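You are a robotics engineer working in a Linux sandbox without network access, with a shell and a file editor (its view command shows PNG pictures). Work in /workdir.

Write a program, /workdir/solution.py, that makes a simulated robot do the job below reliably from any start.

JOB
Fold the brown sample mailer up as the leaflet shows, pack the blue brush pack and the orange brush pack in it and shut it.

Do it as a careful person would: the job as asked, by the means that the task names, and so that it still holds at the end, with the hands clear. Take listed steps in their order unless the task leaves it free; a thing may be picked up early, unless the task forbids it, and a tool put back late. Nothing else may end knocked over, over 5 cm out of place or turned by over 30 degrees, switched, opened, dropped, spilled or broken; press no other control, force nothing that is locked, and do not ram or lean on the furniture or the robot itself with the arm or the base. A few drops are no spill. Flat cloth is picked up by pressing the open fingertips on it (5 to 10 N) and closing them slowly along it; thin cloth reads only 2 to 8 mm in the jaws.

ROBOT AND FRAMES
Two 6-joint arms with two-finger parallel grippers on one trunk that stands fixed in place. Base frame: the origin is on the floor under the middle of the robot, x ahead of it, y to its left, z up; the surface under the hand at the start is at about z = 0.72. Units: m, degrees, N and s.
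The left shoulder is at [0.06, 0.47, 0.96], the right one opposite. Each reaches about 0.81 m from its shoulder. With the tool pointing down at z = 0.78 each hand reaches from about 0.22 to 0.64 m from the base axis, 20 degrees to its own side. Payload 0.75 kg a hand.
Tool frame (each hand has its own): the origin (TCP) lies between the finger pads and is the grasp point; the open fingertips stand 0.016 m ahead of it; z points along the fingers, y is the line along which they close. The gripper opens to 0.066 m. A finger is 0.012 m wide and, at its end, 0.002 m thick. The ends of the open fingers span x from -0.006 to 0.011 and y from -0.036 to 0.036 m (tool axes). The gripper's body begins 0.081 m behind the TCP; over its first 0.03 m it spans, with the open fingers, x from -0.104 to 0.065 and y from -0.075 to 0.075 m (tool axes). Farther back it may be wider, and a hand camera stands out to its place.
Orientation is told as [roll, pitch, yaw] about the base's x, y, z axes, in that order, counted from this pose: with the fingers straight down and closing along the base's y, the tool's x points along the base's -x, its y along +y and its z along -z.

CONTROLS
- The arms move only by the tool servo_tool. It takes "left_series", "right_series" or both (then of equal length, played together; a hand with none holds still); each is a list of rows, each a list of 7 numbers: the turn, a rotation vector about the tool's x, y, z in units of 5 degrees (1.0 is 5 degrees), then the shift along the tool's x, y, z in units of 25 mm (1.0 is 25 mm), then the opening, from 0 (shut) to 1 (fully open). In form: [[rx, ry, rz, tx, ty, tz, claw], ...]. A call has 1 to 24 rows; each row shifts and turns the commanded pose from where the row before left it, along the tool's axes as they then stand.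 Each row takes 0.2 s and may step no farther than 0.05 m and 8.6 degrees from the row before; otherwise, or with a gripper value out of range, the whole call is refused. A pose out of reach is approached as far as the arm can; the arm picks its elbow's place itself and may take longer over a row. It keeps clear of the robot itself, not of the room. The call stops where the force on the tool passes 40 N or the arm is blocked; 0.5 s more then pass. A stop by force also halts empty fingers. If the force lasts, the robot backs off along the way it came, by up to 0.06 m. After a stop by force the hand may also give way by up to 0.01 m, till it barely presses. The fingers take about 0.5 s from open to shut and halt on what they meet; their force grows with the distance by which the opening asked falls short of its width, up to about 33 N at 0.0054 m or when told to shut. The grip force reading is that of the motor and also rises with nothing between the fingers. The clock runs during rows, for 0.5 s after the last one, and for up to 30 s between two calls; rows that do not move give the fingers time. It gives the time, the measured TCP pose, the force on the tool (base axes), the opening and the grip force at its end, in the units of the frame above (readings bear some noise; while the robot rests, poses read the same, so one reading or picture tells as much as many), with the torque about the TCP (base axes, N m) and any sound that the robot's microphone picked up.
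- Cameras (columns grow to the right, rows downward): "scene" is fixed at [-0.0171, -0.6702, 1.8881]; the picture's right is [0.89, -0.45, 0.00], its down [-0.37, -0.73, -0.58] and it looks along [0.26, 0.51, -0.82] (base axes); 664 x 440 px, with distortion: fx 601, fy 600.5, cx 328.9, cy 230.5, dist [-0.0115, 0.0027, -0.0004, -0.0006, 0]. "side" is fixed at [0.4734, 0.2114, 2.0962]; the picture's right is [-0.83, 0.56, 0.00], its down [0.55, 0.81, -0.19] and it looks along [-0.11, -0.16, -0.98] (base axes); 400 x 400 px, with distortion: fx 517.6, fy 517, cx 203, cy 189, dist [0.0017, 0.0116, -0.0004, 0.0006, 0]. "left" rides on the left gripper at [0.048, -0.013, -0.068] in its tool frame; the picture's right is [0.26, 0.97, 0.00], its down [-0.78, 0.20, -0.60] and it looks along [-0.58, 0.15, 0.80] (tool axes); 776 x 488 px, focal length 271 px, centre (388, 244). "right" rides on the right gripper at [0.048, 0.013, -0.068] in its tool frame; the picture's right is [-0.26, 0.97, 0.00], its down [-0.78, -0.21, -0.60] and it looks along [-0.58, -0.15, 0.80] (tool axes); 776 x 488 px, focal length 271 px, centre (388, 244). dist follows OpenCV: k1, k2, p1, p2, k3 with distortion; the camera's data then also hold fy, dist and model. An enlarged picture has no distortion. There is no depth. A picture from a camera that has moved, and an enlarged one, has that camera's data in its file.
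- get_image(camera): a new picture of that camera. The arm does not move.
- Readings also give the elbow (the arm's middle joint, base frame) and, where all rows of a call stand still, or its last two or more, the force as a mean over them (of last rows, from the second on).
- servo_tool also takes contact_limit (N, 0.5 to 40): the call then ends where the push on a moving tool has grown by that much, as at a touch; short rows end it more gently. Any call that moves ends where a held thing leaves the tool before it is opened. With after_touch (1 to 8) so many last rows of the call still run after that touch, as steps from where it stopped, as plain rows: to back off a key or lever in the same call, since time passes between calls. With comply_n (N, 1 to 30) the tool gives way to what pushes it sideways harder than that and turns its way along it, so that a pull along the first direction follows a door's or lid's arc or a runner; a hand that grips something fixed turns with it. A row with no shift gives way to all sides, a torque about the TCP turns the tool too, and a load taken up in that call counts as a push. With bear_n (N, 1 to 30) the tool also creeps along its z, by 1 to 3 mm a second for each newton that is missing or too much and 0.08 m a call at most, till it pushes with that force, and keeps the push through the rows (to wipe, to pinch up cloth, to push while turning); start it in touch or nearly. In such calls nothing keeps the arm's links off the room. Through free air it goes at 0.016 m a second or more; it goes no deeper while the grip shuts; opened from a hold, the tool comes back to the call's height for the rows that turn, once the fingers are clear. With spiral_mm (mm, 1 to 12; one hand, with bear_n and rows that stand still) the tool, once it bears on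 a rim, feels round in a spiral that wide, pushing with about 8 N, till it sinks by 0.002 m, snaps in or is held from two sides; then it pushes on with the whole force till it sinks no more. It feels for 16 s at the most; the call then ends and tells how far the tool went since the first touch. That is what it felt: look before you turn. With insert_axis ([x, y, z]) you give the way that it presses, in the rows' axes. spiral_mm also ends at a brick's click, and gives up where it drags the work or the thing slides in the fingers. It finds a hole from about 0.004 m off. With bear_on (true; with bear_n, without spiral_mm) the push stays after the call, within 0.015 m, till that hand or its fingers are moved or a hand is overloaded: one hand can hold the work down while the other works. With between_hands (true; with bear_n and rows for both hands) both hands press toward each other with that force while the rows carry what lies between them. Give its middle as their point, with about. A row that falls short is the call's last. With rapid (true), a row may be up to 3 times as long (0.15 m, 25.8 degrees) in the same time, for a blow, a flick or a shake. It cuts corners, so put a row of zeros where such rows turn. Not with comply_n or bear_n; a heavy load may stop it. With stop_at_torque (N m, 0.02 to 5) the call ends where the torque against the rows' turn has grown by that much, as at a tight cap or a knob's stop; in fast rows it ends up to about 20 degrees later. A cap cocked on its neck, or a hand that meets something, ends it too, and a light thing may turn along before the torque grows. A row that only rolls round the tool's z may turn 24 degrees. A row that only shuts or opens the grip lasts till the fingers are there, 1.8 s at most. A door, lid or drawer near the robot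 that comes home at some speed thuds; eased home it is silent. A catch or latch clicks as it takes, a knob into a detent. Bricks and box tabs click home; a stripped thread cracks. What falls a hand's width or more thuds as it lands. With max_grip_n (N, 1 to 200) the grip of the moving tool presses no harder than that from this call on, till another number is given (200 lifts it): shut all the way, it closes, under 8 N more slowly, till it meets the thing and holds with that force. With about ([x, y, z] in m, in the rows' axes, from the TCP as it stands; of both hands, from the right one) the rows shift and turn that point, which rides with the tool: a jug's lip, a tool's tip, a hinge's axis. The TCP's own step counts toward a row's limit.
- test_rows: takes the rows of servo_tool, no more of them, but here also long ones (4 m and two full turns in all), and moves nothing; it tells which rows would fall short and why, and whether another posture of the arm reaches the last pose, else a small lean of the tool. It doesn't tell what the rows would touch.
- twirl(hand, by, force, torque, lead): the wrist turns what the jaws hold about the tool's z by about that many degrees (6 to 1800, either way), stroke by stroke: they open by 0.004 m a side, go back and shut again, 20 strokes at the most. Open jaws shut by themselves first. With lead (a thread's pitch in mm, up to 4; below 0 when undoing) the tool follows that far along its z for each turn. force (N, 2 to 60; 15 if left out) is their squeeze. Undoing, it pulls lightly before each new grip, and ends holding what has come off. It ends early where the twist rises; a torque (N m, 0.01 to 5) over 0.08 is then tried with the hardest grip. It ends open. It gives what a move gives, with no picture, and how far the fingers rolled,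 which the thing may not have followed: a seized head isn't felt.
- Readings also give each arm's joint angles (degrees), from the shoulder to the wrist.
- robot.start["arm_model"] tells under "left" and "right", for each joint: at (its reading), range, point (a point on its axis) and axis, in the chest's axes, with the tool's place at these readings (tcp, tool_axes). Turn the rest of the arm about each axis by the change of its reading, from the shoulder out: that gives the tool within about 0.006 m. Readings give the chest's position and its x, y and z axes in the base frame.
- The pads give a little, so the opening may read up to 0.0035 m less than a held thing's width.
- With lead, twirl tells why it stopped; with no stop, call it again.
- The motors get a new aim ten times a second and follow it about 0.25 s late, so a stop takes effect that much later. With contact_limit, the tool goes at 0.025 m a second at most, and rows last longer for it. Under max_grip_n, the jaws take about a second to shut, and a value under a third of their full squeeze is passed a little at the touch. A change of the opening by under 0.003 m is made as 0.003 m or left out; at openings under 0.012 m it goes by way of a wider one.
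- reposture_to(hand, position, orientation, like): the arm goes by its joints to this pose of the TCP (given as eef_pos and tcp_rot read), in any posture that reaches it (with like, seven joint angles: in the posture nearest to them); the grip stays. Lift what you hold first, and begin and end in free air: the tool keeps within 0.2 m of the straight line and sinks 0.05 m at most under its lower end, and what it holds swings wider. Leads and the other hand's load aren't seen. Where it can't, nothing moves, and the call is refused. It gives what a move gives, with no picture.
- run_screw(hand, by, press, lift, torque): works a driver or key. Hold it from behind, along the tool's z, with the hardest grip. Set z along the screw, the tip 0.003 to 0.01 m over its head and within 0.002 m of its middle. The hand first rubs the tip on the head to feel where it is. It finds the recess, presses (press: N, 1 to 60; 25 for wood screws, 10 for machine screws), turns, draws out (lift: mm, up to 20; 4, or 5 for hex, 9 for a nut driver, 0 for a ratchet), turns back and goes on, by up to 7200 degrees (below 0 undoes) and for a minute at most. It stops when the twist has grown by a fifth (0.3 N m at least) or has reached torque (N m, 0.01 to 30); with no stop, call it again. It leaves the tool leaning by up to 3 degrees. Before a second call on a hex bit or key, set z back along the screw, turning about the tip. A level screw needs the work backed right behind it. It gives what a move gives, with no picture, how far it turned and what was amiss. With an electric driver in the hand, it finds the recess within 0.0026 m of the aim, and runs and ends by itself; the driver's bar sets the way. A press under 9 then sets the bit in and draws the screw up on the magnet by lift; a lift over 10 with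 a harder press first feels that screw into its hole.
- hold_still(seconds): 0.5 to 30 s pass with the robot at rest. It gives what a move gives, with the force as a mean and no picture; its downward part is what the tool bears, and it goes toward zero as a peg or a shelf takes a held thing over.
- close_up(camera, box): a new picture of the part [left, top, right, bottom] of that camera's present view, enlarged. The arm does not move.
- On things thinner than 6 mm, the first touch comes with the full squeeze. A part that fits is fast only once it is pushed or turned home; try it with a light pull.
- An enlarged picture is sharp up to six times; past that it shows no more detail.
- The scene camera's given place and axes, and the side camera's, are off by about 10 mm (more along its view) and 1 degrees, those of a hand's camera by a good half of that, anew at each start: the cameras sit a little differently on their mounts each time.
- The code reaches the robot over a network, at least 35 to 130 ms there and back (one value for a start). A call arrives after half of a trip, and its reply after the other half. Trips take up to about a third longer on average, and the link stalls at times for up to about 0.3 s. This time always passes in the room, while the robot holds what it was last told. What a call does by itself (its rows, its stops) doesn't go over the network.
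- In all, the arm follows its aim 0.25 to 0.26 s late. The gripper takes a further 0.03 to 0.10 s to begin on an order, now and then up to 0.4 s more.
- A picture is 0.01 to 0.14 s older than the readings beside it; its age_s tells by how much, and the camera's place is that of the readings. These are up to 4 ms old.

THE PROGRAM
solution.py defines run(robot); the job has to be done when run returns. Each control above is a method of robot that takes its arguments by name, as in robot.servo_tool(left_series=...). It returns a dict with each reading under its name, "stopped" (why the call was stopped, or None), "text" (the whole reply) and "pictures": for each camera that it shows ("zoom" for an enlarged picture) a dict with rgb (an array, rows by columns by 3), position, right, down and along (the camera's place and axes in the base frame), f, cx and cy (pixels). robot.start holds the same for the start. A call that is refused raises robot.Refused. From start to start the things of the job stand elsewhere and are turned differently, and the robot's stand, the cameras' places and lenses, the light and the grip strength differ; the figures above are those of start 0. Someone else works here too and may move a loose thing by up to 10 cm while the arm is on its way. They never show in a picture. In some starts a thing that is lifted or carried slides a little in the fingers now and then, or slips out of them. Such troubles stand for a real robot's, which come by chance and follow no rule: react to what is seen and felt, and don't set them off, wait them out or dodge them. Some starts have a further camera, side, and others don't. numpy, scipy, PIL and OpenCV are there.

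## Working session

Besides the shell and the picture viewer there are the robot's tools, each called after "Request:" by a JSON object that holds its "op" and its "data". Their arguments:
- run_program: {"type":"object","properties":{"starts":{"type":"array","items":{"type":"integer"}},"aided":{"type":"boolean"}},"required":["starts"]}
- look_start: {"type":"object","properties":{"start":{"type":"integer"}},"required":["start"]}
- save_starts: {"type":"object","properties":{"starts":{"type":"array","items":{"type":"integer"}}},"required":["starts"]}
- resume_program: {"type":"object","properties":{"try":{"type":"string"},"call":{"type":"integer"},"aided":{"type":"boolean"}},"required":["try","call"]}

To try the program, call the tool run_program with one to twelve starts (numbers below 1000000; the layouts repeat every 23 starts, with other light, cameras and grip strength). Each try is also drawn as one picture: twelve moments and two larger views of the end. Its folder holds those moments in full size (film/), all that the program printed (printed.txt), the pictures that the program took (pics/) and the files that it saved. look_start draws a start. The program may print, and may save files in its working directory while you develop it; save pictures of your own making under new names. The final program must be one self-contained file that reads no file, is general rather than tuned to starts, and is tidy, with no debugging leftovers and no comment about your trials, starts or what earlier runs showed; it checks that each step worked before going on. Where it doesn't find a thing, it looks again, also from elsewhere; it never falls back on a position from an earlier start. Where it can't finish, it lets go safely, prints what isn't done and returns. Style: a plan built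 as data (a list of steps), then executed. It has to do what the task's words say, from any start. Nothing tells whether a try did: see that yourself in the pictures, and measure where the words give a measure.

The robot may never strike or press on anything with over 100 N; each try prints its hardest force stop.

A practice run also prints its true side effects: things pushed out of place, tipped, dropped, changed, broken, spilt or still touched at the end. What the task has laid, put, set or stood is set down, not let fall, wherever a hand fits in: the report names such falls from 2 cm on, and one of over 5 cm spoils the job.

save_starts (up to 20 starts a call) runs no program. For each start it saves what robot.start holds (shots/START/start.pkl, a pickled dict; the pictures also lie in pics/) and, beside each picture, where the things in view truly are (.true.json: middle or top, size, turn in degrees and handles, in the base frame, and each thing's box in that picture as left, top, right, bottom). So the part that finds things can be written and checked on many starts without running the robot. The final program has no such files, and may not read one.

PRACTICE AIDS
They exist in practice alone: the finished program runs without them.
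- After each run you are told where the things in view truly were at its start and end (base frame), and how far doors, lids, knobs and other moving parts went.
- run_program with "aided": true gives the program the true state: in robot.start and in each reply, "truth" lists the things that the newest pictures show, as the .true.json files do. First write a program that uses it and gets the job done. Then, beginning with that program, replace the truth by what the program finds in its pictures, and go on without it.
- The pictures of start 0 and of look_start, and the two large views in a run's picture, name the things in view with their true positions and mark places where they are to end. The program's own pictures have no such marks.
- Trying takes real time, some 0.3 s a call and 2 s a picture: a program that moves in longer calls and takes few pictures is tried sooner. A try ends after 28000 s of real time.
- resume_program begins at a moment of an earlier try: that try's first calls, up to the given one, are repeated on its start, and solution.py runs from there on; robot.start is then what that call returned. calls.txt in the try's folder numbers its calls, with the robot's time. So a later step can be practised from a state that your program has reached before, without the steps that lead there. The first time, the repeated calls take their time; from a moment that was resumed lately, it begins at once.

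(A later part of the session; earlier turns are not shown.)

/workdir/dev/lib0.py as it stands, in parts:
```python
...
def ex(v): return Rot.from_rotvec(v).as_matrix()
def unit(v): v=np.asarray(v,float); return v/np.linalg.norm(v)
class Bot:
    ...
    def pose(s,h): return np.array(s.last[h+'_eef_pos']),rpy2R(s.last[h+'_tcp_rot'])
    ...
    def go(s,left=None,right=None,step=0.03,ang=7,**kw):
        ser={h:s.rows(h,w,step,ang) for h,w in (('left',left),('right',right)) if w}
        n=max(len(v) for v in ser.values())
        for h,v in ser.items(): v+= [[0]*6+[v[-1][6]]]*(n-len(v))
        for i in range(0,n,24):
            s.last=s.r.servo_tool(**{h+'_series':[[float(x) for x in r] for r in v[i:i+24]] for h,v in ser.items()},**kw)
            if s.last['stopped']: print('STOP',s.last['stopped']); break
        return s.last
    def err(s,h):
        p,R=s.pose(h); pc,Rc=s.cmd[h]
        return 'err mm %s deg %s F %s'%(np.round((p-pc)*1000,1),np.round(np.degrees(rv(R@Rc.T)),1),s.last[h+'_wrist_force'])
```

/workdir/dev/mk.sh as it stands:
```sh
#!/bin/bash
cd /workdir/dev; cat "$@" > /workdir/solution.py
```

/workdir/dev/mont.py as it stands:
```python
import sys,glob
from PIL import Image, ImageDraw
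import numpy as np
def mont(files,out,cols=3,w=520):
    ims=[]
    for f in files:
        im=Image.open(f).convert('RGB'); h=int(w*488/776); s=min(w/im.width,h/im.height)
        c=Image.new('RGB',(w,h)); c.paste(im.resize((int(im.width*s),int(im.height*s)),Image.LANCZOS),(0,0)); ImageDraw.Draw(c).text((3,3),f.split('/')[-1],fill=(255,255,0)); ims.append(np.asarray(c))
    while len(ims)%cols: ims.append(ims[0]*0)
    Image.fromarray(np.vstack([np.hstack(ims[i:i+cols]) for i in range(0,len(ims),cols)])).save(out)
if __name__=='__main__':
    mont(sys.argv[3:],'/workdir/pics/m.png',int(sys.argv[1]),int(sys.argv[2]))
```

Request:
{"op": "run_program", "data": {"starts": [14], "aided": true}}

```text
start 14: the program ran to its end; ended at 28 s after 28 calls; force stops 1, the hardest at 40 N; side effects: none; picture: runs/005_start14/film.png
truly, at the start (base frame, m): brown sample mailer middle [0.408, 0.193, 0.721], turned -89.0 degrees; blue brush pack middle [0.574, -0.223, 0.733], turned -167.0 degrees; brown sample mailer inside top [0.412, 0.193, 0.723], turned -89.0 degrees; orange brush pack middle [0.556, -0.145, 0.733], turned -167.0 degrees; brown sample mailer front wall middle [0.326, 0.191, 0.721], turned to 0.0 degrees (shut 90.0, open 0.0); brown sample mailer back wall middle [0.491, 0.195, 0.721], turned to -0.0 degrees (shut 90.0, open 0.0); brown sample mailer right outer wall middle [0.411, 0.068, 0.721], turned to -0.0 degrees (shut 90.0, open 0.0); brown sample mailer right front ear middle [0.329, 0.078, 0.721], turned to -0.0 degrees (shut 90.0, open 0.0); brown sample mailer right back ear middle [0.492, 0.082, 0.721], turned to 0.0 degrees (shut 90.0, open 0.0); brown sample mailer left front ear middle [0.324, 0.303,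 0.721], turned to -0.0 degrees (shut 90.0, open 0.0); brown sample mailer left outer wall middle [0.405, 0.318, 0.721], turned to -0.0 degrees (shut 90.0, open 0.0); brown sample mailer right wall top middle [0.412, 0.033, 0.721], turned to -0.0 degrees (shut 90.0, open 0.0); brown sample mailer left back ear middle [0.487, 0.307, 0.721], turned to 0.0 degrees (shut 90.0, open 0.0); brown sample mailer right inner wall middle [0.413, -0.001, 0.721], turned to -0.0 degrees (shut 90.0, open 0.0); brown sample mailer left wall top middle [0.404, 0.352, 0.721], turned to -0.0 degrees (shut 90.0, open 0.0); brown sample mailer lid middle [0.573, 0.197, 0.721], turned to -0.0 degrees (shut 90.0, open 0.0)
truly, at the end (base frame, m): brown sample mailer middle [0.408, 0.193, 0.721], turned -89.0 degrees; blue brush pack middle [0.574, -0.223, 0.733], turned -167.0 degrees; brown sample mailer inside top [0.412, 0.193, 0.723], turned -89.0 degrees; orange brush pack middle [0.556, -0.145, 0.733], turned -167.0 degrees; brown sample mailer right back ear middle [0.492, 0.082, 0.721], turned to 0.0 degrees (shut 90.0, open 0.0); brown sample mailer back wall middle [0.491, 0.195, 0.721], turned to -0.0 degrees (shut 90.0, open 0.0); brown sample mailer right lid wing middle [0.575, 0.092, 0.721], turned to 0.0 degrees (shut 90.0, open 0.0); brown sample mailer lid middle [0.573, 0.197, 0.721], turned to -0.0 degrees (shut 90.0, open 0.0); brown sample mailer right outer wall middle [0.411, 0.068, 0.721], turned to -0.0 degrees (shut 90.0, open 0.0); brown sample mailer right wall top middle [0.412, 0.033, 0.721], turned to -0.0 degrees (shut 90.0, open 0.0); brown sample mailer right inner wall middle [0.413, -0.001, 0.721], turned to -0.0 degrees (shut 90.0, open 0.0); brown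 sample mailer tuck flap middle [0.65, 0.199, 0.721], turned to -0.0 degrees (shut 90.0, open 0.0); brown sample mailer left back ear middle [0.487, 0.307, 0.721], turned to 0.0 degrees (shut 90.0, open 0.0); brown sample mailer right front ear middle [0.329, 0.078, 0.721], turned to -0.0 degrees (shut 90.0, open 0.0); brown sample mailer left lid wing middle [0.57, 0.302, 0.721], turned to 0.0 degrees (shut 90.0, open 0.0); brown sample mailer front wall middle [0.326, 0.191, 0.721], turned to 0.0 degrees (shut 90.0, open 0.0)
truly, parts that move: brown sample mailer front wall turns from 90 (shut) to 0 (open) degrees: 0 at the start, 0 to 0 on the way, 0 at the end; brown sample mailer back wall turns from 90 (shut) to 0 (open) degrees: -0 at the start, -0 to -0 on the way, -0 at the end; brown sample mailer right outer wall turns from 90 (shut) to 0 (open) degrees: -0 at the start, -0 to -0 on the way, -0 at the end; brown sample mailer right front ear turns from 90 (shut) to 0 (open) degrees: -0 at the start, -0 to -0 on the way, -0 at the end; brown sample mailer right back ear turns from 90 (shut) to 0 (open) degrees: 0 at the start, 0 to 0 on the way, 0 at the end; brown sample mailer left front ear turns from 90 (shut) to 0 (open) degrees: -0 at the start, -0 to -0 on the way, -0 at the end; brown sample mailer left outer wall turns from 90 (shut) to 0 (open) degrees: -0 at the start, -0 to -0 on the way, -0 at the end; brown sample mailer right wall top turns from 90 (shut) to 0 (open) degrees: -0 at the start, -0 to -0 on the way, -0 at the end
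STOP stopped in row 1 (left hand): the force on the tool passed its limit at 40 N (the readings are from after the stop); the commanded pose is now the measured one
err mm [ 0.2 -5.1 -6.3] deg [-1.1 -0.1 -0.4] F [-2.3, -2.1, 0.3]
err mm [ 0.6 -4.3 -6.5] deg [-1.2  0.  -0.1] F [-2.4, -2.1, -0.1]
err mm [-0.1 -2.5 -6.7] deg [ -1.2  -1.2 -43.4] F [-2.0, -0.8, 1.1]
```

```bash
cd /workdir; python3 dev/mont.py 3 600 $(ls runs/005_start14/pics/*.png | tail -12)
```

```text
(no output)
```

View /workdir/pics/m.png

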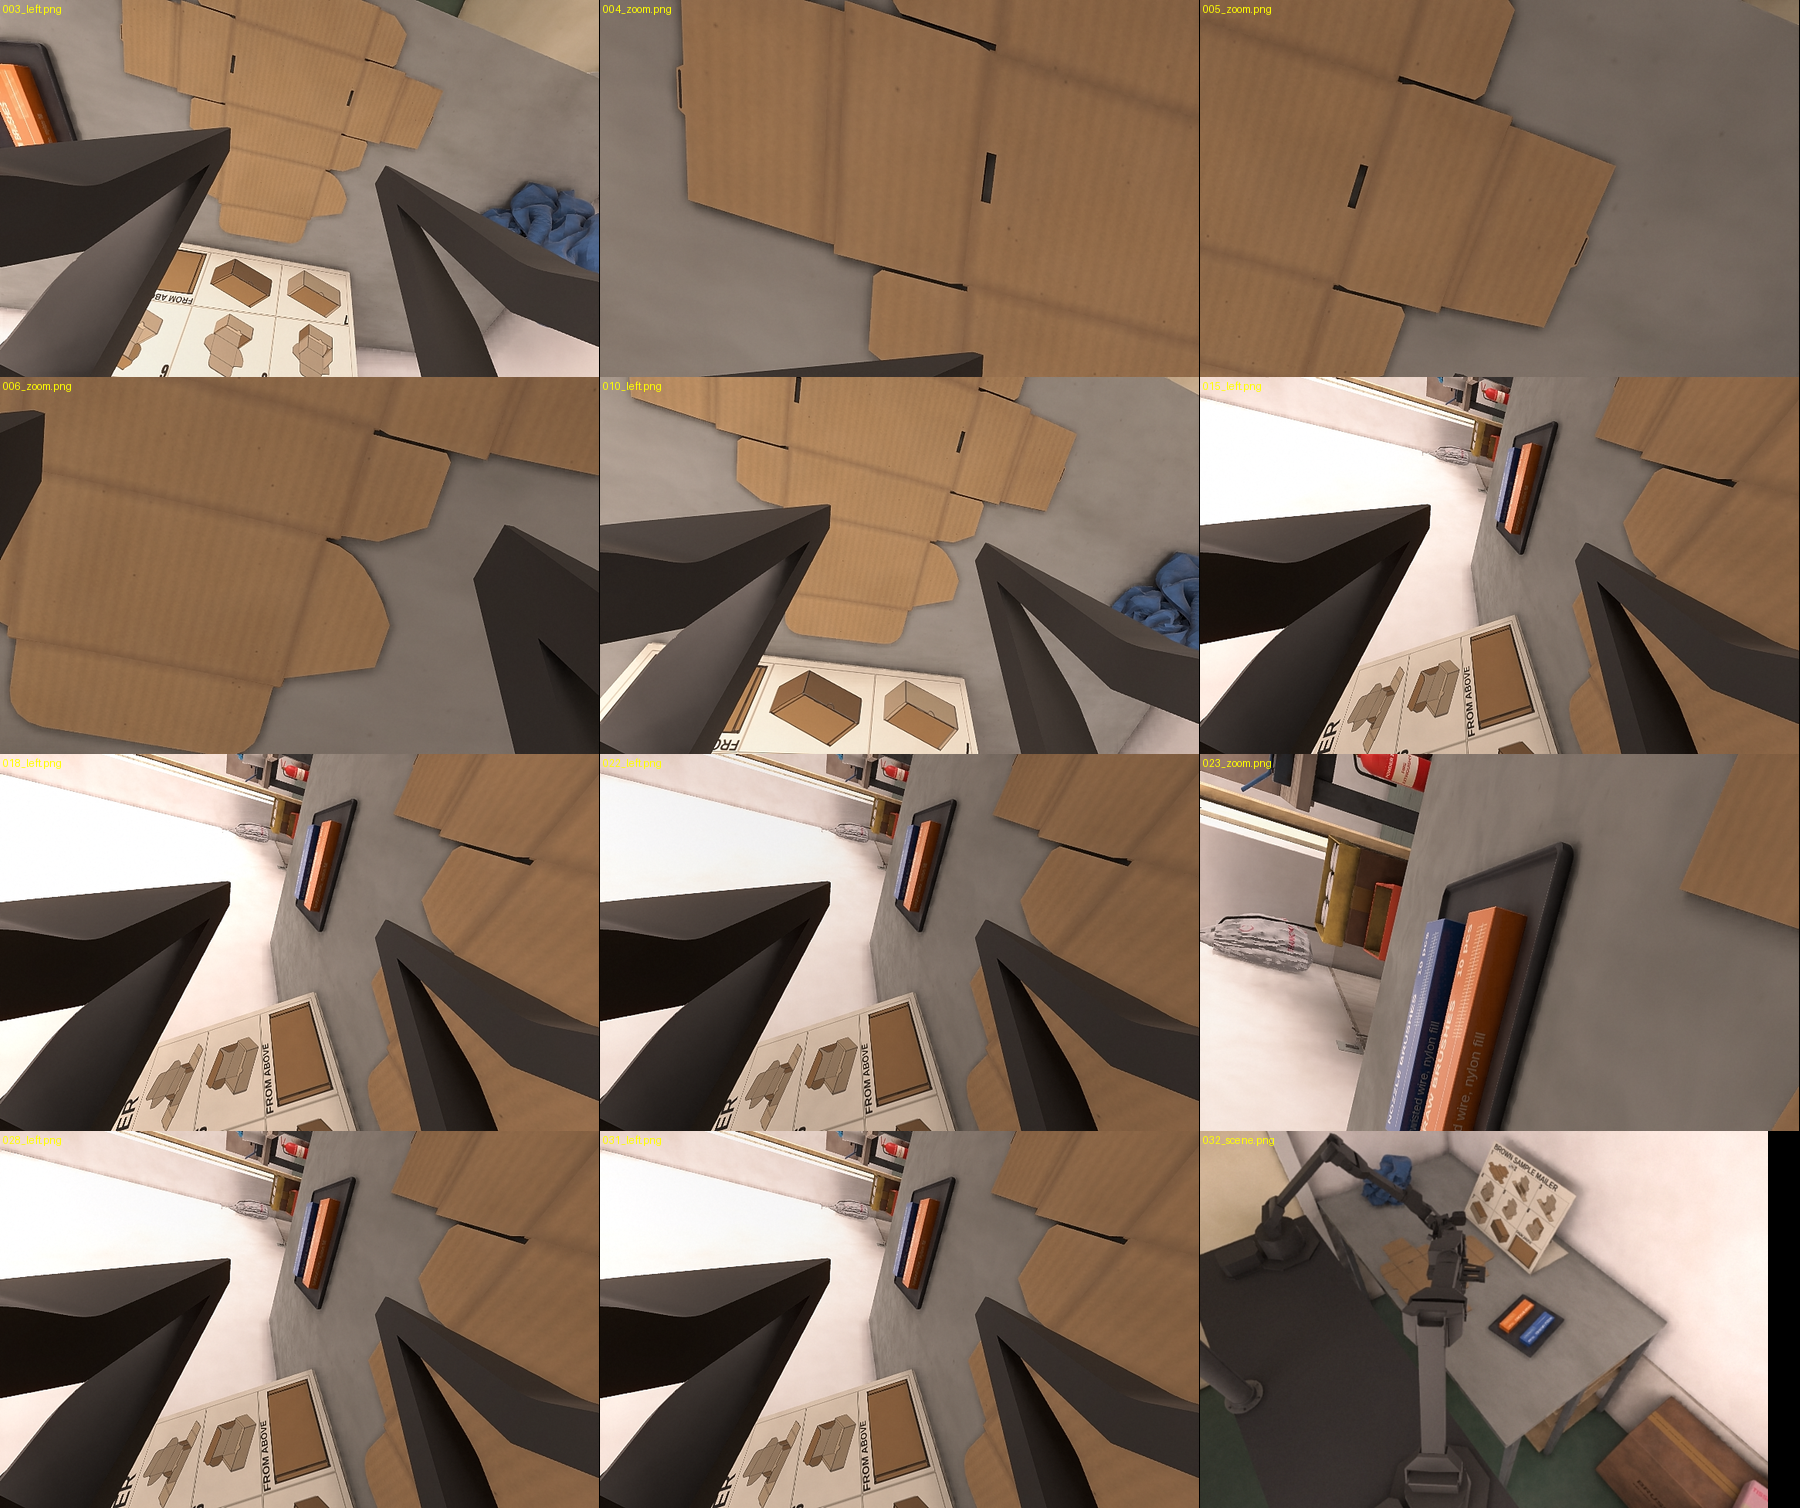

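```bash
cd /workdir; cat runs/005_start14/calls.txt | cut -c1-200; cat runs/005_start14/printed.txt; python3 - <<'E'
import pickle
L=pickle.load(open('runs/005_start14/log.pkl','rb'))
for l in L: print(l['tag'],l['last']['clock'],l['last']['left_eef_pos'],l['last']['left_tcp_rot'],l['last']['left_joint angles'],l['last']['right_eef_pos'],l['last']['right_tcp_rot'])
E
python3 dev/mont.py 4 440 $(ls runs/005_start14/film/*.png | sed -n 4,7p)
```

```text
1 1.4 s servo_tool
2 2.4 s servo_tool
3 2.5 s get_image
4 2.6 s close_up
5 2.7 s close_up
6 2.8 s close_up
7 4.6 s servo_tool
8 5.6 s servo_tool
9 5.7 s get_image
10 6.4 s servo_tool
11 11.2 s servo_tool
12 12.2 s servo_tool
13 12.3 s get_image
14 14.3 s servo_tool
15 15.3 s servo_tool
16 15.4 s get_image
17 17.4 s servo_tool
18 18.4 s servo_tool
19 18.5 s get_image
20 18.6 s close_up
21 23.4 s servo_tool
22 24.2 s servo_tool
23 25.2 s servo_tool
24 25.3 s get_image
25 26.3 s servo_tool
26 27.3 s servo_tool
27 27.4 s get_image
28 27.5 s get_image
STOP stopped in row 1 (left hand): the force on the tool passed its limit at 40 N (the readings are from after the stop); the commanded pose is now the measured one
err mm [ 0.2 -5.1 -6.3] deg [-1.1 -0.1 -0.4] F [-2.3, -2.1, 0.3]
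err mm [ 0.6 -4.3 -6.5] deg [-1.2  0.  -0.1] F [-2.4, -2.1, -0.1]
err mm [-0.1 -2.5 -6.7] deg [ -1.2  -1.2 -43.4] F [-2.0, -0.8, 1.1]
all 2.4 [0.4676, 0.1927, 0.9828] [-0.4, 11.9, 0.9] [31.5, 36.6, 0.0, 50.9, 6.9, 102.3, 33.3] [0.3469, -0.6918, 0.9901] [1.3, 1.6, 0.0]
z 2.4 [0.4676, 0.1927, 0.9828] [-0.4, 11.9, 0.9] [31.5, 36.6, 0.0, 50.9, 6.9, 102.3, 33.3] [0.3469, -0.6918, 0.9901] [1.3, 1.6, 0.0]
z 2.4 [0.4676, 0.1927, 0.9828] [-0.4, 11.9, 0.9] [31.5, 36.6, 0.0, 50.9, 6.9, 102.3, 33.3] [0.3469, -0.6918, 0.9901] [1.3, 1.6, 0.0]
z 2.4 [0.4676, 0.1927, 0.9828] [-0.4, 11.9, 0.9] [31.5, 36.6, 0.0, 50.9, 6.9, 102.3, 33.3] [0.3469, -0.6918, 0.9901] [1.3, 1.6, 0.0]
lid 5.6 [0.5309, 0.1951, 0.9215] [-0.6, 13.3, 0.8] [27.8, 60.2, 0.0, 18.6, 7.5, 112.6, 30.8] [0.3469, -0.6917, 0.9901] [1.3, 1.6, 0.0]
g0 12.2 [0.5001, 0.1247, 0.8226] [-74.6, -0.9, 0.1] [19.2, 50.8, 0.0, 88.7, 94.6, 65.8, -48.8] [0.3797, -0.0858, 0.8941] [-1.0, -0.3, 0.0]
g 15.3 [0.4995, 0.1249, 0.8217] [-74.6, -0.8, 0.1] [19.2, 50.8, 0.0, 88.8, 94.6, 65.8, -48.8] [0.3802, -0.0851, 0.8937] [-0.9, 0.7, 44.6]
g 18.4 [0.4992, 0.1253, 0.821] [-74.6, -0.7, 0.1] [19.2, 50.9, 0.0, 88.9, 94.6, 65.9, -48.8] [0.3806, -0.0843, 0.8935] [0.0, 1.2, 89.9]
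gz 18.4 [0.4992, 0.1253, 0.821] [-74.6, -0.7, 0.1] [19.2, 50.9, 0.0, 88.9, 94.6, 65.9, -48.8] [0.3806, -0.0843, 0.8935] [0.0, 1.2, 89.9]
g 25.2 [0.4985, 0.1255, 0.8203] [-74.6, -0.5, 0.1] [19.1, 51.0, 0.0, 89.0, 94.6, 65.9, -48.9] [0.3799, -0.0825, 0.8933] [1.5, -0.7, -133.4]
g 27.3 [0.4984, 0.1255, 0.8196] [-74.6, -0.4, 0.1] [19.1, 51.0, 0.0, 89.0, 94.6, 65.9, -48.9] [0.3791, -0.082, 0.8929] [1.5, -0.7, -133.1]
s 27.3 [0.4984, 0.1255, 0.8196] [-74.6, -0.4, 0.1] [19.1, 51.0, 0.0, 89.0, 94.6, 65.9, -48.9] [0.3791, -0.082, 0.8929] [1.5, -0.7, -133.1]
```

View /workdir/pics/m.png

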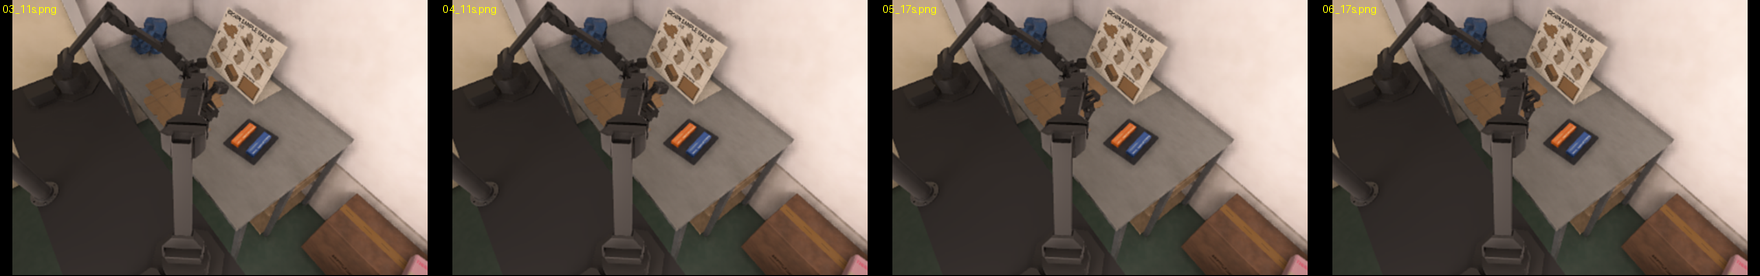

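```bash
cd /workdir/dev && cat > rect.py <<'E'
exec(open('/workdir/dev/lib0.py').read())
L=pickle.load(open('/workdir/runs/005_start14/log.pkl','rb'))
L1=pickle.load(open('/workdir/runs/004_start14/log.pkl','rb'))
c=np.array([0.408,0.193,0.723]); a=np.radians(1.1)
# mailer frame: X towards the lid, Y to the left
M=np.array([[np.cos(a),-np.sin(a),0],[np.sin(a),np.cos(a),0],[0,0,1]])
def proj(pic,P):
    d=P-pic['position']; z=d@pic['along']
    return np.stack([pic['cx']+pic['f']*(d@pic['right'])/z,pic['cy']+pic['f']*(d@pic['down'])/z],-1)
def ortho(pic,s=0.0005):
    X,Y=np.meshgrid(np.arange(0.30,-0.14,-s),np.arange(0.25,-0.25,-s),indexing='ij')
    P=np.stack([X,Y,0*X],-1)@M.T+c
    uv=proj(pic,P).astype(np.float32)
    return cv2.remap(pic['rgb'],uv[...,0],uv[...,1],cv2.INTER_LINEAR)
if __name__=='__main__':
    o=[ortho(L[0]['pic']),ortho(L1[5]['pic'])]
    for im in o:
        for x in (-0.0515,0.0515,0.1145,0.2145): cv2.line(im,(0,int((0.3-x)/0.0005)),(1000,int((0.3-x)/0.0005)),(0,255,0),1)
        for y in (-0.093,0.093,0.157,-0.157): cv2.line(im,(int((0.25-y)/0.0005),0),(int((0.25-y)/0.0005),1000),(0,255,0),1)
    Image.fromarray(np.hstack(o)).resize((1600,704)).save('/workdir/pics/m.png')
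E
python3 rect.py
```

```text
(no output)
```

View /workdir/pics/m.png

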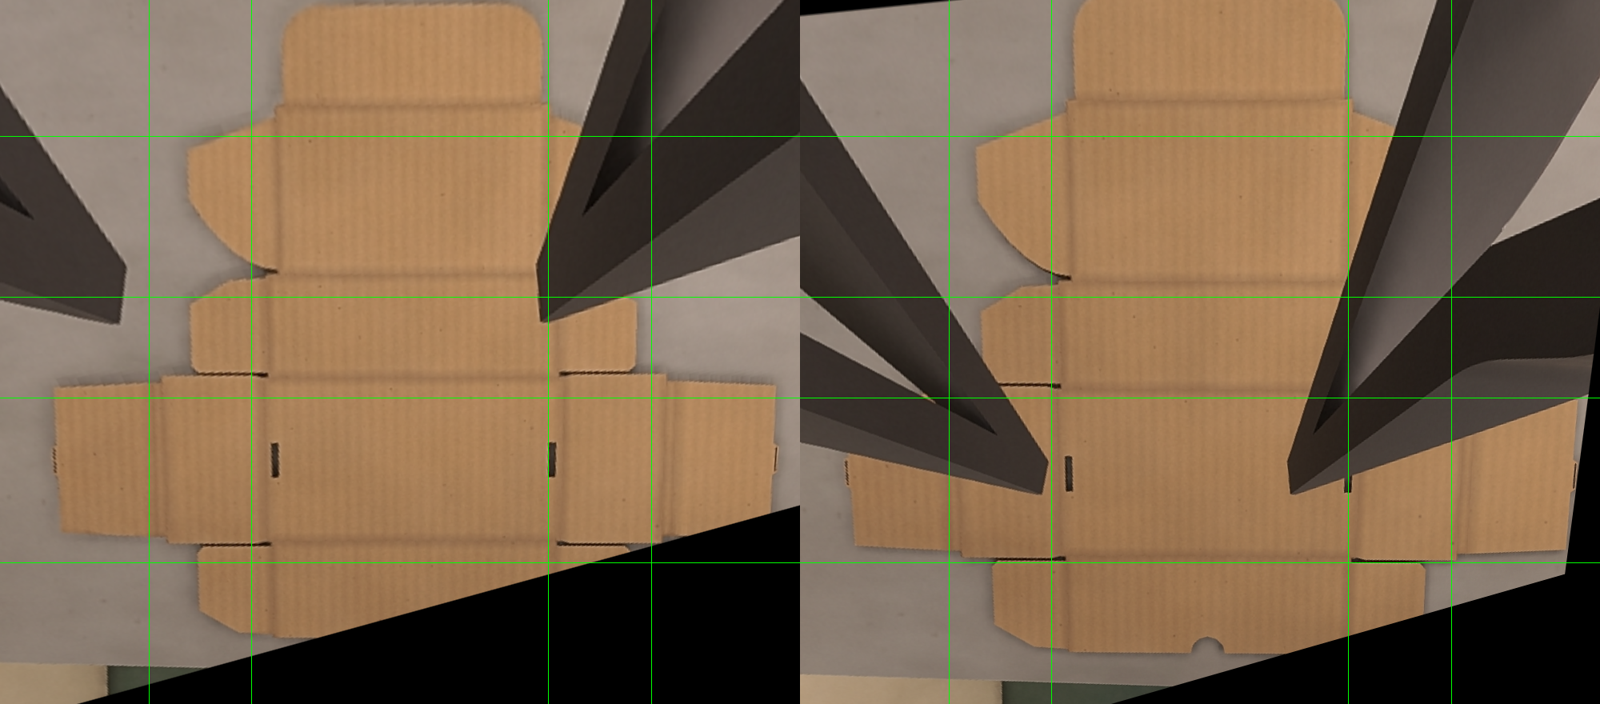

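```bash
cd /workdir/dev && cat > geo.py <<'E'
import json,glob,numpy as np,collections
from scipy.optimize import least_squares
np.set_printoptions(precision=4,suppress=True)
D=[]
for s in range(20):
    seen={}
    for f in sorted(glob.glob(f'/workdir/shots/{s}/pics/*.true.json')):
        for t in json.load(open(f))['things']: seen[t['name']]=t
    D.append(seen)
keys={}; obs=[]
for s,seen in enumerate(D):
    for n,t in seen.items():
        if not n.startswith('brown'): continue
        n2=n.replace('brown sample mailer','').strip(); sg=-1 if n2.startswith('right') else 1
        mid=not(n2.startswith('right') or n2.startswith('left'))
        n2=n2.replace('right ','').replace('left ','')
        for k in ('centre','pivot','handles','top'):
            if k in t:
                p=t[k][0] if k=='handles' else t[k]
                obs.append((s,keys.setdefault((n2,k),len(keys)),sg,mid,p[:2]))
def res(x):
    P=x[:60].reshape(20,3); G=x[60:].reshape(-1,2); r=[]
    for s,k,sg,mid,p in obs:
        a=P[s,2]; g=G[k]*[1,0 if mid else sg]
        r+=list(P[s,:2]+[np.cos(a)*g[0]-np.sin(a)*g[1],np.sin(a)*g[0]+np.cos(a)*g[1]]-p)
    return np.r_[r,G[keys[('','centre')]]*100]
x0=np.r_[np.array([D[s]['brown sample mailer']['centre'][:2]+[np.radians(D[s]['brown sample mailer']['yaw']+90)] for s in range(20)]).ravel(),np.zeros(2*len(keys))]
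r=least_squares(res,x0); G=r.x[60:].reshape(-1,2)
for k,i in sorted(keys.items()): print(k,G[i])
print(np.std(r.fun)); np.save('true_poses.npy',r.x[:60].reshape(20,3)); print(r.x[:60].reshape(20,3)[14])
for s in range(20):
    if 'mailer leaflet' in D[s]: print(s,D[s]['mailer leaflet'])
print(set(n for d in D for n in d))
E
python3 geo.py
```

```text
('', 'centre') [0. 0.]
('back ear', 'centre') [0.0816 0.1126]
('back ear', 'handles') [0.0778 0.1294]
('back ear', 'pivot') [0.0837 0.0899]
('back wall', 'centre') [  0.0832 -10.193 ]
('back wall', 'pivot') [0.0515 9.2019]
('front ear', 'centre') [-0.0815  0.1126]
('front ear', 'handles') [-0.0776  0.1294]
('front ear', 'pivot') [-0.0839  0.09  ]
('front wall', 'centre') [-0.0827  0.3464]
('front wall', 'pivot') [-0.0514 -9.1841]
('inner wall', 'centre') [0.0001 0.1938]
('inner wall', 'handles') [-0.0001  0.2171]
('inner wall', 'pivot') [0.0001 0.163 ]
('inside', 'top') [  0.0041 -28.2222]
('lid', 'centre') [0.1646 4.875 ]
('lid', 'pivot') [  0.1145 -10.9229]
('lid wing', 'centre') [0.1643 0.1051]
('lid wing', 'handles') [0.1741 0.128 ]
('lid wing', 'pivot') [0.1629 0.082 ]
('outer wall', 'centre') [-0.     0.125]
('outer wall', 'pivot') [0.     0.0933]
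('tuck flap', 'centre') [0.2423 4.7059]
('tuck flap', 'handles') [ 0.2623 -4.1837]
('tuck flap', 'pivot') [ 0.2141 -1.6413]
('wall top', 'centre') [0.0001 0.1599]
('wall top', 'pivot') [0.0001 0.1563]
0.0002742877911071798
[0.4081 0.1926 0.0245]
11 {'name': 'mailer leaflet', 'centre': [0.719, 0.197, 0.853], 'size': [0.42, 0.193, 0.265], 'yaw': -89.0, 'tilt': 0, 'foot_top_z': [0.72, 0.985], 'box': [198, -25, 387, 144]}
{'brown sample mailer left lid wing', 'brown sample mailer front wall', 'brown sample mailer tuck flap', 'brown sample mailer inside', 'black sample tray', 'orange brush pack', 'brown sample mailer left inner wall', 'brown sample mailer right back ear', 'brown sample mailer right front ear', 'brown sample mailer right wall top', 'mailer leaflet', 'brown sample mailer', 'brown sample mailer left back ear', 'brown sample mailer back wall', 'brown sample mailer right lid wing', 'brown sample mailer lid', 'brown sample mailer right outer wall', 'brown sample mailer right inner wall', 'blue brush pack', 'brown sample mailer left front ear', 'brown sample mailer left outer wall', 'brown sample mailer left wall top'}
```

```bash
cd /workdir/dev && cat > rect2.py <<'E'
exec(open('/workdir/dev/lib0.py').read())
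from scipy.optimize import least_squares
from scipy.ndimage import map_coordinates, gaussian_filter1d
L=pickle.load(open('/workdir/runs/005_start14/log.pkl','rb'))
L1=pickle.load(open('/workdir/runs/004_start14/log.pkl','rb'))
c=np.array([0.4081,0.1926,0.7227]); a=0.0245
M=np.array([[np.cos(a),-np.sin(a),0],[np.sin(a),np.cos(a),0],[0,0,1]])
def proj(pic,P,x=np.zeros(6)):
    Rc=np.stack([pic['right'],pic['down'],pic['along']],1); Rc=ex(x[:3])@Rc
    d=(P@M.T+c-pic['position']-x[3:])@Rc
    return np.stack([pic['cx']+pic['f']*d[...,0]/d[...,2],pic['cy']+pic['f']*d[...,1]/d[...,2]],-1)
def samp(pic,P,x):
    uv=proj(pic,P,x); g=pic['rgb'].astype(float)
    return np.stack([map_coordinates(g[...,k],[uv[...,1],uv[...,0]],order=1,cval=0) for k in range(3)],-1)
lines=[((x,y),(1,0)) for x in(-0.0515,0.0515,0.1145,0.2141) for y in np.arange(-0.06,0.061,0.02)]+[((x,s*0.0933),(0,1)) for s in(1,-1) for x in(-0.035,-0.025,0.025,0.035)]+[((x,s*0.09),(0,1)) for s in(1,-1) for x in(-0.1,-0.085,-0.07,0.07,0.085,0.1)]+[((x,s*0.082),(0,1)) for s in(1,-1) for x in(0.135,0.15,0.17,0.19)]
def fit(pics,x):
    for W in (0.018,0.008,0.005,0.005):
        obs=[]
        for pic in pics:
            for (p,n) in lines:
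                t=np.arange(-W-0.004,W+0.004,0.00025); u=np.arange(-0.005,0.0051,0.001)
                P=np.array([*p,0])+t[:,None,None]*np.array([*n,0])+u[None,:,None]*np.array([n[1],n[0],0])
                im=samp(pic,P,x)
                if ((im[...,0]-im[...,2])<40).any(): continue
                pr=-gaussian_filter1d(im.sum(-1).mean(1),6,order=2)[16:-16]; i=pr.argmin()
                obs.append((pic,np.array([*p,0]),np.array([*n,0]),proj(pic,np.array([*p,0])+t[16+i]*np.array([*n,0]),x)))
        def res(x):
            r=[]
            for pic,p,n,uv in obs:
                a0=proj(pic,p,x); d=unit(proj(pic,p+0.001*np.array([n[1],n[0],0]),x)-a0); r.append(np.cross(d,uv-a0)*271/pic['f'])
            return np.r_[r,x[3:]*20]
        r=least_squares(res,x,loss='soft_l1',f_scale=0.5); x=r.x
    print(len(obs),np.median(abs(r.fun)),np.degrees(x[:3]),x[3:]*1000); return x
import warnings; warnings.simplefilter('ignore')
if __name__=='__main__':
    x=fit([l['pic'] for l in L[:4]],np.array([0.0,0.03,0,0,0,0])); x2=fit([L1[5]['pic']],np.zeros(6))
    s=0.00025
    Y,X=np.meshgrid(np.arange(0.24,-0.0,-s),np.arange(-0.125,0.285,s),indexing='ij'); P=np.stack([X,Y,0*X],-1)
    o=samp(L1[5]['pic'],P,x2)
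    for l in (L[2],L[3]):
        im=samp(l['pic'],P,x); m=cv2.erode((im.sum(-1)>0).astype(np.uint8),np.ones((5,5)))>0; m&=(X>0.06) if l is L[3] else (X>-0.08); o[m]=im[m]*1.15
    o=np.clip(o,0,255).astype(np.uint8).copy()
    for v in np.arange(-0.12,0.28,0.01):
        k=int(round((v+0.125)/s)); o[::6,k]=(0,255,0); cv2.putText(o,str(round(v*100)),(k-8,12),0,0.4,(0,0,255))
    for v in np.arange(0.01,0.24,0.01):
        k=int(round((0.24-v)/s)); o[k,::6]=(0,255,0); cv2.putText(o,str(round(v*100)),(0,k+4),0,0.4,(0,0,255))
    Image.fromarray(o).save('/workdir/pics/m.png')
    for l in L1[:9]: fit([l['pic']],np.zeros(6))
E
python3 rect2.py
```

```text
101 0.23210225365544923 [0.3396 3.7024 0.2099] [ 9.3142  5.8992 -0.6705]
49 0.8803861744692777 [ 1.4281  1.0288 -0.5641] [-0.9229 -1.3579 -0.3892]
46 0.23662956817821662 [0.8376 3.4452 0.9978] [ 9.2991  4.5211 -2.7859]
45 0.744285668896169 [-11.3857  -4.0529  -1.2609] [-15.1085  60.8387 -20.4894]
35 0.23723821771016645 [0.7    3.5873 1.2606] [10.4871  3.6514 -2.3674]
34 0.7187698336934506 [-1.4895  0.7296 -0.202 ] [ 2.249  13.757  -3.9693]
35 0.6882501592902783 [6.0282 8.5487 8.1669] [ 19.3233 -39.4903  36.3937]
49 0.8803861744692777 [ 1.4281  1.0288 -0.5641] [-0.9229 -1.3579 -0.3892]
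22 0.1426803110858762 [1.6123 2.8019 2.5579] [12.8689  7.134  -0.7232]
43 0.3483482352788144 [-1.6879  3.6001 -0.2541] [10.8103 -2.687   0.5274]
25 0.3958747710431383 [-0.0514  2.8805  1.0202] [ 7.5902  8.1095 -3.0601]
```

View /workdir/pics/m.png

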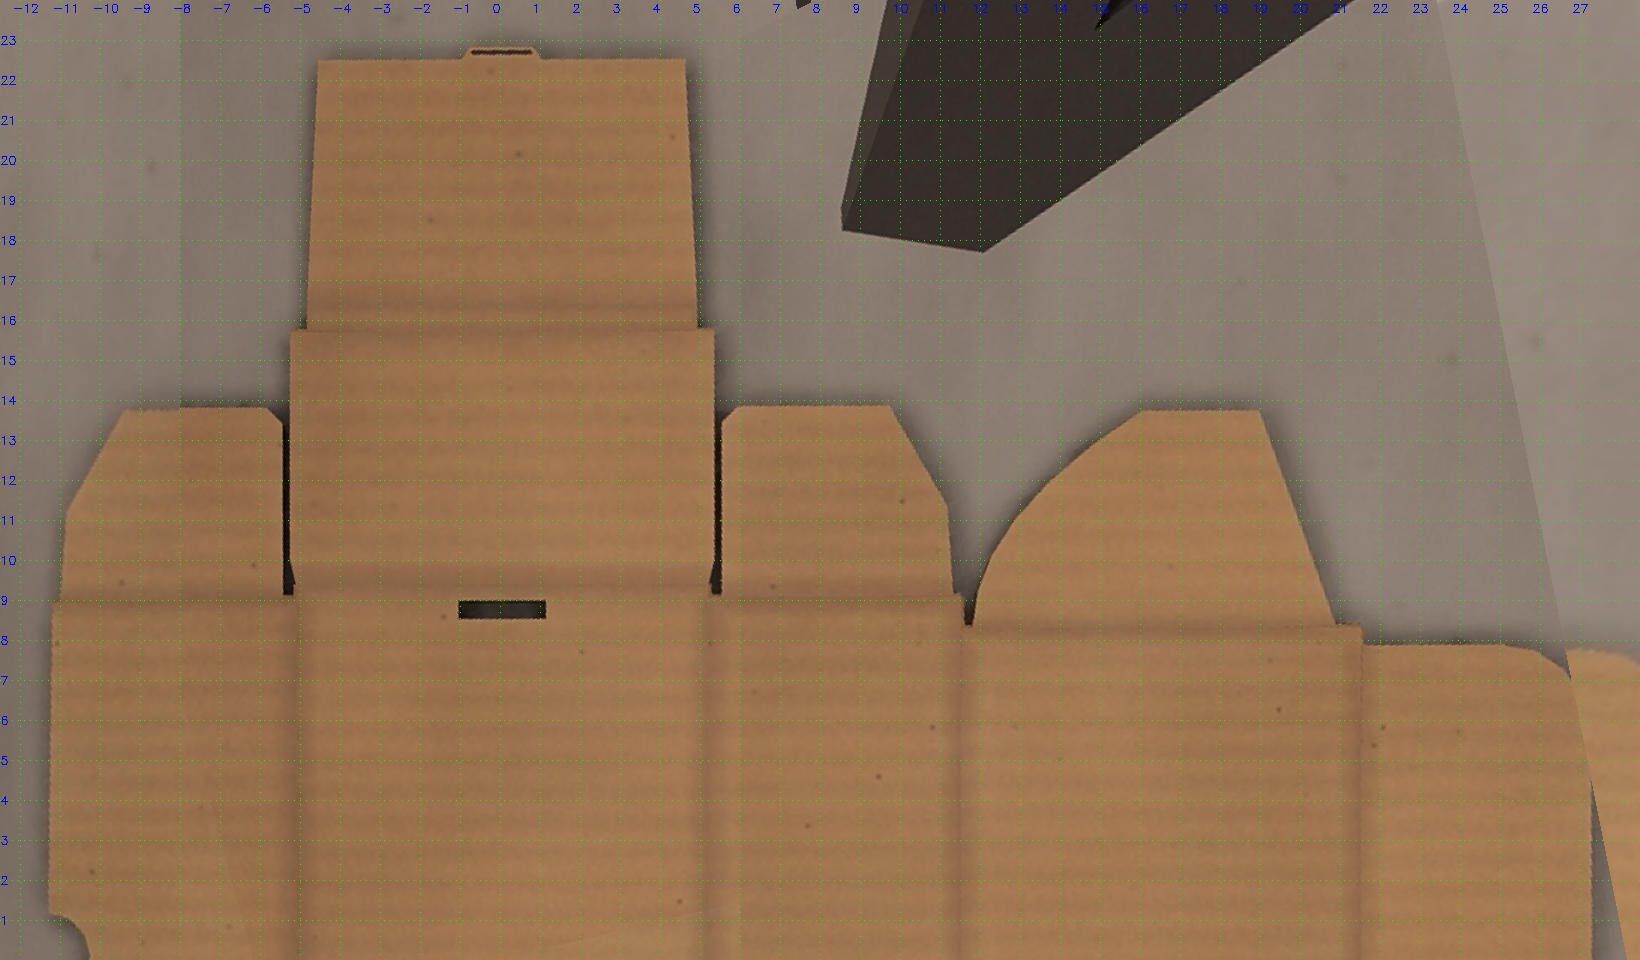

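```bash
cd /workdir/dev && cat > lay.py <<'E'
exec(open('/workdir/dev/lib0.py').read())
import glob
TP=np.load('true_poses.npy')
def proj(pic,P):
    d=P-np.array(pic['position']); z=d@np.array(pic['along'])
    return np.stack([pic['cx']+pic['f']*(d@np.array(pic['right']))/z,pic['cy']+pic['f']*(d@np.array(pic['down']))/z],-1)
ims=[]
for s in range(20):
    seen={}
    for f in sorted(glob.glob(f'/workdir/shots/{s}/pics/*.true.json')):
        for t in json.load(open(f))['things']: seen[t['name']]=t
    x,y,a=TP[s]; M=ex([0,0,a]); c=np.array([x,y,0.72])
    tr=(np.array(seen['blue brush pack']['centre'])+seen['orange brush pack']['centre'])/2
    loc=lambda p:((np.array(p)-c)@M)[:2].round(2)
    print(s,'yaw %4.0f'%np.degrees(a),'L',loc([.06,.47,0]),'R',loc([.06,-.47,0]),'dR %.2f dL %.2f'%(np.hypot(x-.06,y+.47),np.hypot(x-.06,y-.47)),'tray',loc(tr),'tyaw %4.0f'%((seen['blue brush pack']['yaw']-np.degrees(a)+90)%180-90))
    st=pickle.load(open(f'/workdir/shots/{s}/start.pkl','rb')); pic=st['pictures'].get('side',st['pictures']['scene'])
    X,Y=np.meshgrid(np.arange(0.55,-0.3,-0.0035),np.arange(0.6,-0.75,-0.0035),indexing='ij')
    uv=proj(pic,np.stack([X,Y,0*X],-1)@M.T+c).astype(np.float32)
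    im=cv2.remap(pic['rgb'],uv[...,0],uv[...,1],cv2.INTER_LINEAR).copy(); cv2.putText(im,str(s),(5,20),0,0.7,(255,255,0),2)
    ctr=loc([.06,-.47,0]); cv2.circle(im,(int((0.6-ctr[1])/0.0035),int((0.55-ctr[0])/0.0035)),int(0.585/0.0035),(255,0,0),1)
    ims.append(im)
Image.fromarray(np.vstack([np.hstack(ims[i*4:i*4+4]) for i in range(5)])).save('/workdir/pics/m.png')
E
python3 lay.py
```

```text
0 yaw   28 L [-0.06  0.47] R [-0.5  -0.36] dR 0.62 dL 0.47 tray [-0.13 -0.37] tyaw   30
1 yaw  -13 L [-0.39  0.14] R [-0.19 -0.78] dR 0.80 dL 0.41 tray [ 0.17 -0.32] tyaw   27
2 yaw  -22 L [-0.33  0.06] R [ 0.02 -0.81] dR 0.81 dL 0.34 tray [ 0.22 -0.34] tyaw   12
3 yaw    0 L [-0.26  0.21] R [-0.27 -0.73] dR 0.78 dL 0.33 tray [ 0.06 -0.41] tyaw   60
4 yaw   22 L [-0.24  0.4 ] R [-0.59 -0.47] dR 0.76 dL 0.47 tray [-0.04 -0.47] tyaw  -79
5 yaw  -17 L [-0.35  0.25] R [-0.07 -0.65] dR 0.66 dL 0.43 tray [ 0.2  -0.24] tyaw  -19
6 yaw  -36 L [-0.42  0.07] R [ 0.14 -0.69] dR 0.70 dL 0.42 tray [ 0.24 -0.29] tyaw  -35
7 yaw  -11 L [-0.33  0.2 ] R [-0.15 -0.72] dR 0.74 dL 0.39 tray [ 0.17 -0.41] tyaw   73
8 yaw   17 L [-0.33  0.31] R [-0.6  -0.59] dR 0.84 dL 0.45 tray [-0.04 -0.33] tyaw   71
9 yaw   -4 L [-0.35  0.22] R [-0.29 -0.72] dR 0.77 dL 0.41 tray [ 0.13 -0.34] tyaw   53
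10 yaw    8 L [-0.23  0.35] R [-0.37 -0.58] dR 0.69 dL 0.42 tray [ 0.02 -0.43] tyaw   71
11 yaw  -13 L [-0.32  0.2 ] R [-0.1  -0.72] dR 0.73 dL 0.37 tray [ 0.16 -0.32] tyaw    4
12 yaw   31 L [-0.07  0.47] R [-0.55 -0.34] dR 0.64 dL 0.48 tray [-0.11 -0.33] tyaw   79
13 yaw   26 L [-0.16  0.42] R [-0.57 -0.43] dR 0.71 dL 0.44 tray [-0.11 -0.39] tyaw   31
14 yaw    1 L [-0.34  0.29] R [-0.36 -0.65] dR 0.75 dL 0.45 tray [ 0.15 -0.38] tyaw   12
15 yaw   -4 L [-0.32  0.17] R [-0.27 -0.77] dR 0.81 dL 0.37 tray [ 0.14 -0.4 ] tyaw  -18
16 yaw   16 L [-0.18  0.4 ] R [-0.44 -0.51] dR 0.67 dL 0.43 tray [-0.04 -0.39] tyaw   37
17 yaw   18 L [-0.28  0.37] R [-0.57 -0.52] dR 0.78 dL 0.46 tray [ 0.   -0.39] tyaw  -78
18 yaw    1 L [-0.3   0.24] R [-0.32 -0.7 ] dR 0.77 dL 0.38 tray [ 0.08 -0.44] tyaw  -58
19 yaw    4 L [-0.32  0.33] R [-0.39 -0.61] dR 0.72 dL 0.46 tray [ 0.05 -0.4 ] tyaw   -2
```

View /workdir/pics/m.png

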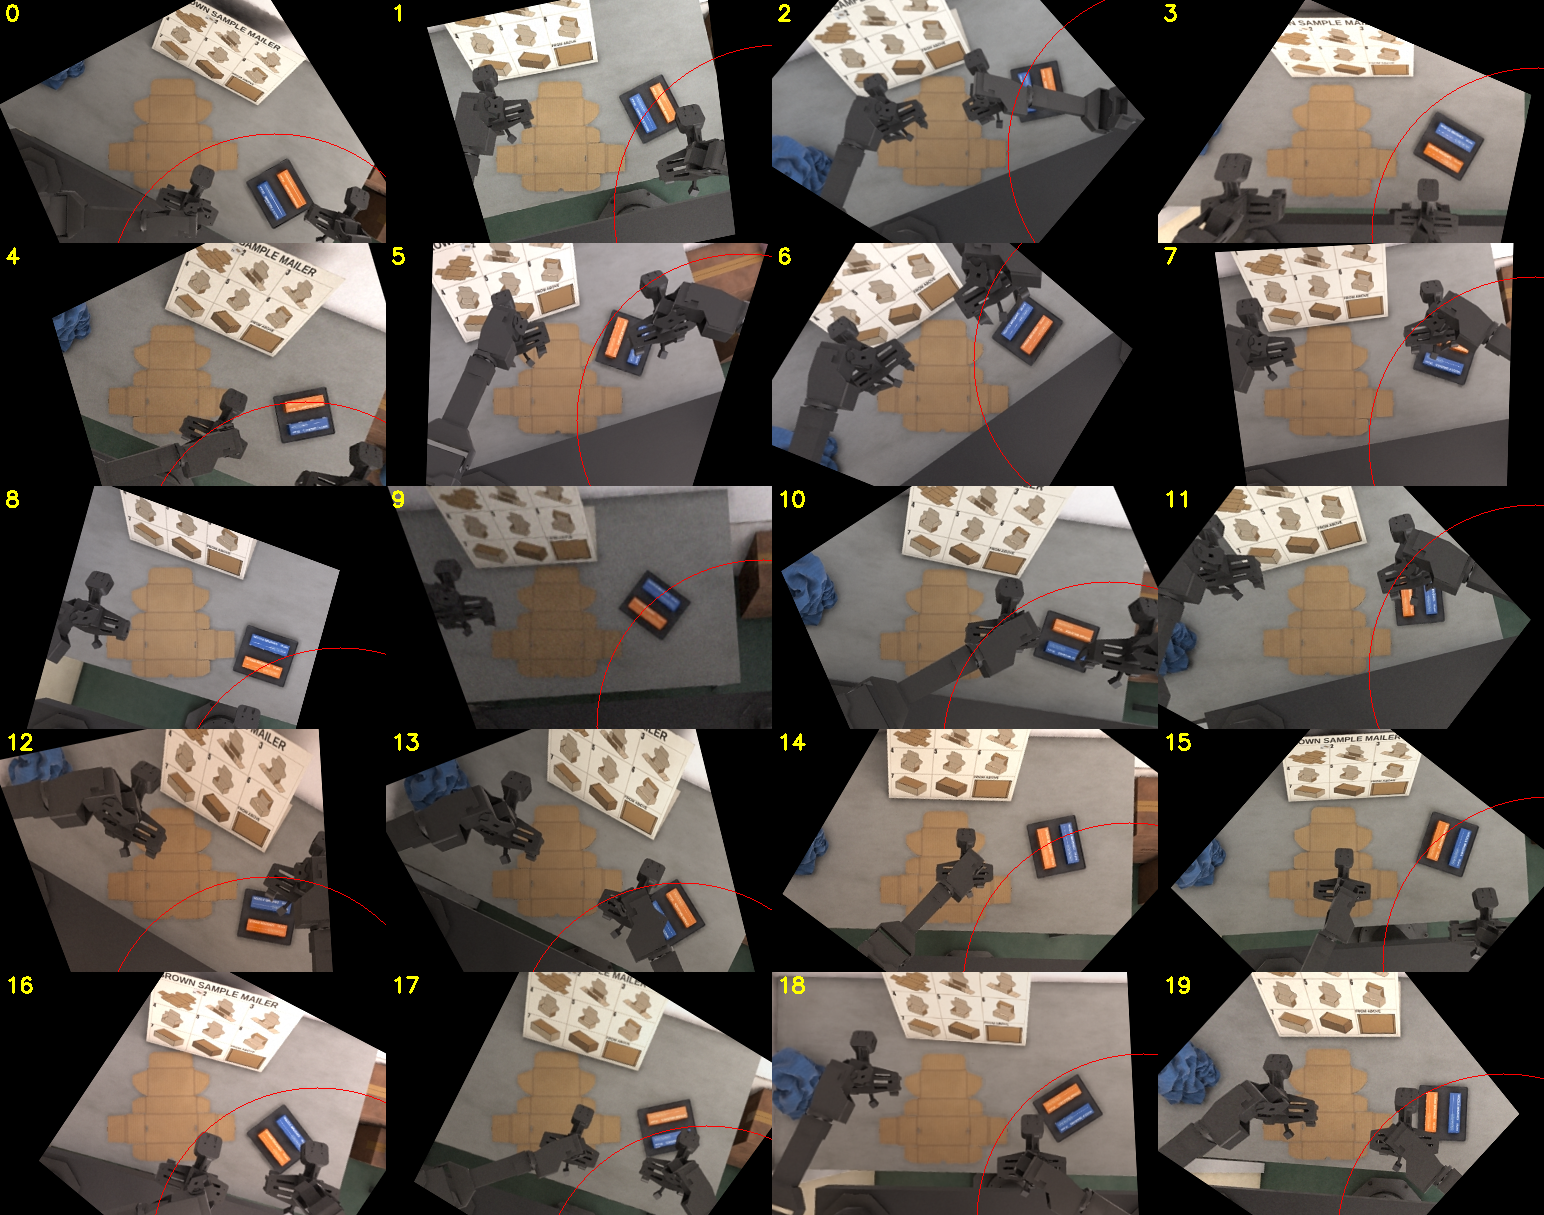

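```bash
cd /workdir/dev && cat >> lib0.py <<'E'
def proj(pic,P):
    d=np.asarray(P)-pic['position']; z=d@pic['along']
    return np.stack([pic['cx']+pic['f']*(d@pic['right'])/z,pic['cy']+pic['f']*(d@pic['down'])/z],-1)
def zoom_at(robot,cam,P,half):
    pic=robot.start['pictures'][cam]; u=proj(pic,P); h,w=pic['rgb'].shape[:2]
    r=half*pic['f']/((P-pic['position'])@pic['along']); ry=r*h/w
    cx=np.clip(u[0],r,w-r); cy=np.clip(u[1],ry,h-ry)
    return robot.close_up(camera=cam,box=[int(cx-r),int(cy-ry),int(cx+r),int(cy+ry)])
def frame(z,y):
    z=unit(z); y=unit(y-z*(np.dot(y,z))); return np.stack([np.cross(y,z),y,z],1)
E
cat > e3.py <<'E'
def run(robot):
    b=Bot(robot); log=[]
    pic=robot.start['pictures']['side']
    P=np.array([0.50,0.16,1.05]); v=unit(P-pic['position'])
    z=unit(np.array([0.8,-0.6,0])-v*np.dot([0.8,-0.6,0],v))
    def snap(tag):
        b.go(left=[(None,None)]*2); print(b.err('left'))
        for half,back in ((0.13,0.08),(0.065,0.035)):
            r=zoom_at(robot,'side',P-z*back,half); log.append(dict(tag=tag,pic=r['pictures']['zoom'],pose=b.pose('left'),w=b.last['left_grip_width']))
    b.go(left=[(P,frame(z,np.cross(z,v)*-1 if np.cross(z,v)[1]<0 else np.cross(z,v)))]); snap('open')
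    b.go(left=[(None,None,0)]*3); snap('shut')
    b.go(left=[(P,frame(z,v),0)]); snap('side')
    pickle.dump(log,open('log.pkl','wb'))
E
./mk.sh lib0.py e3.py
```

```text
(no output)
```

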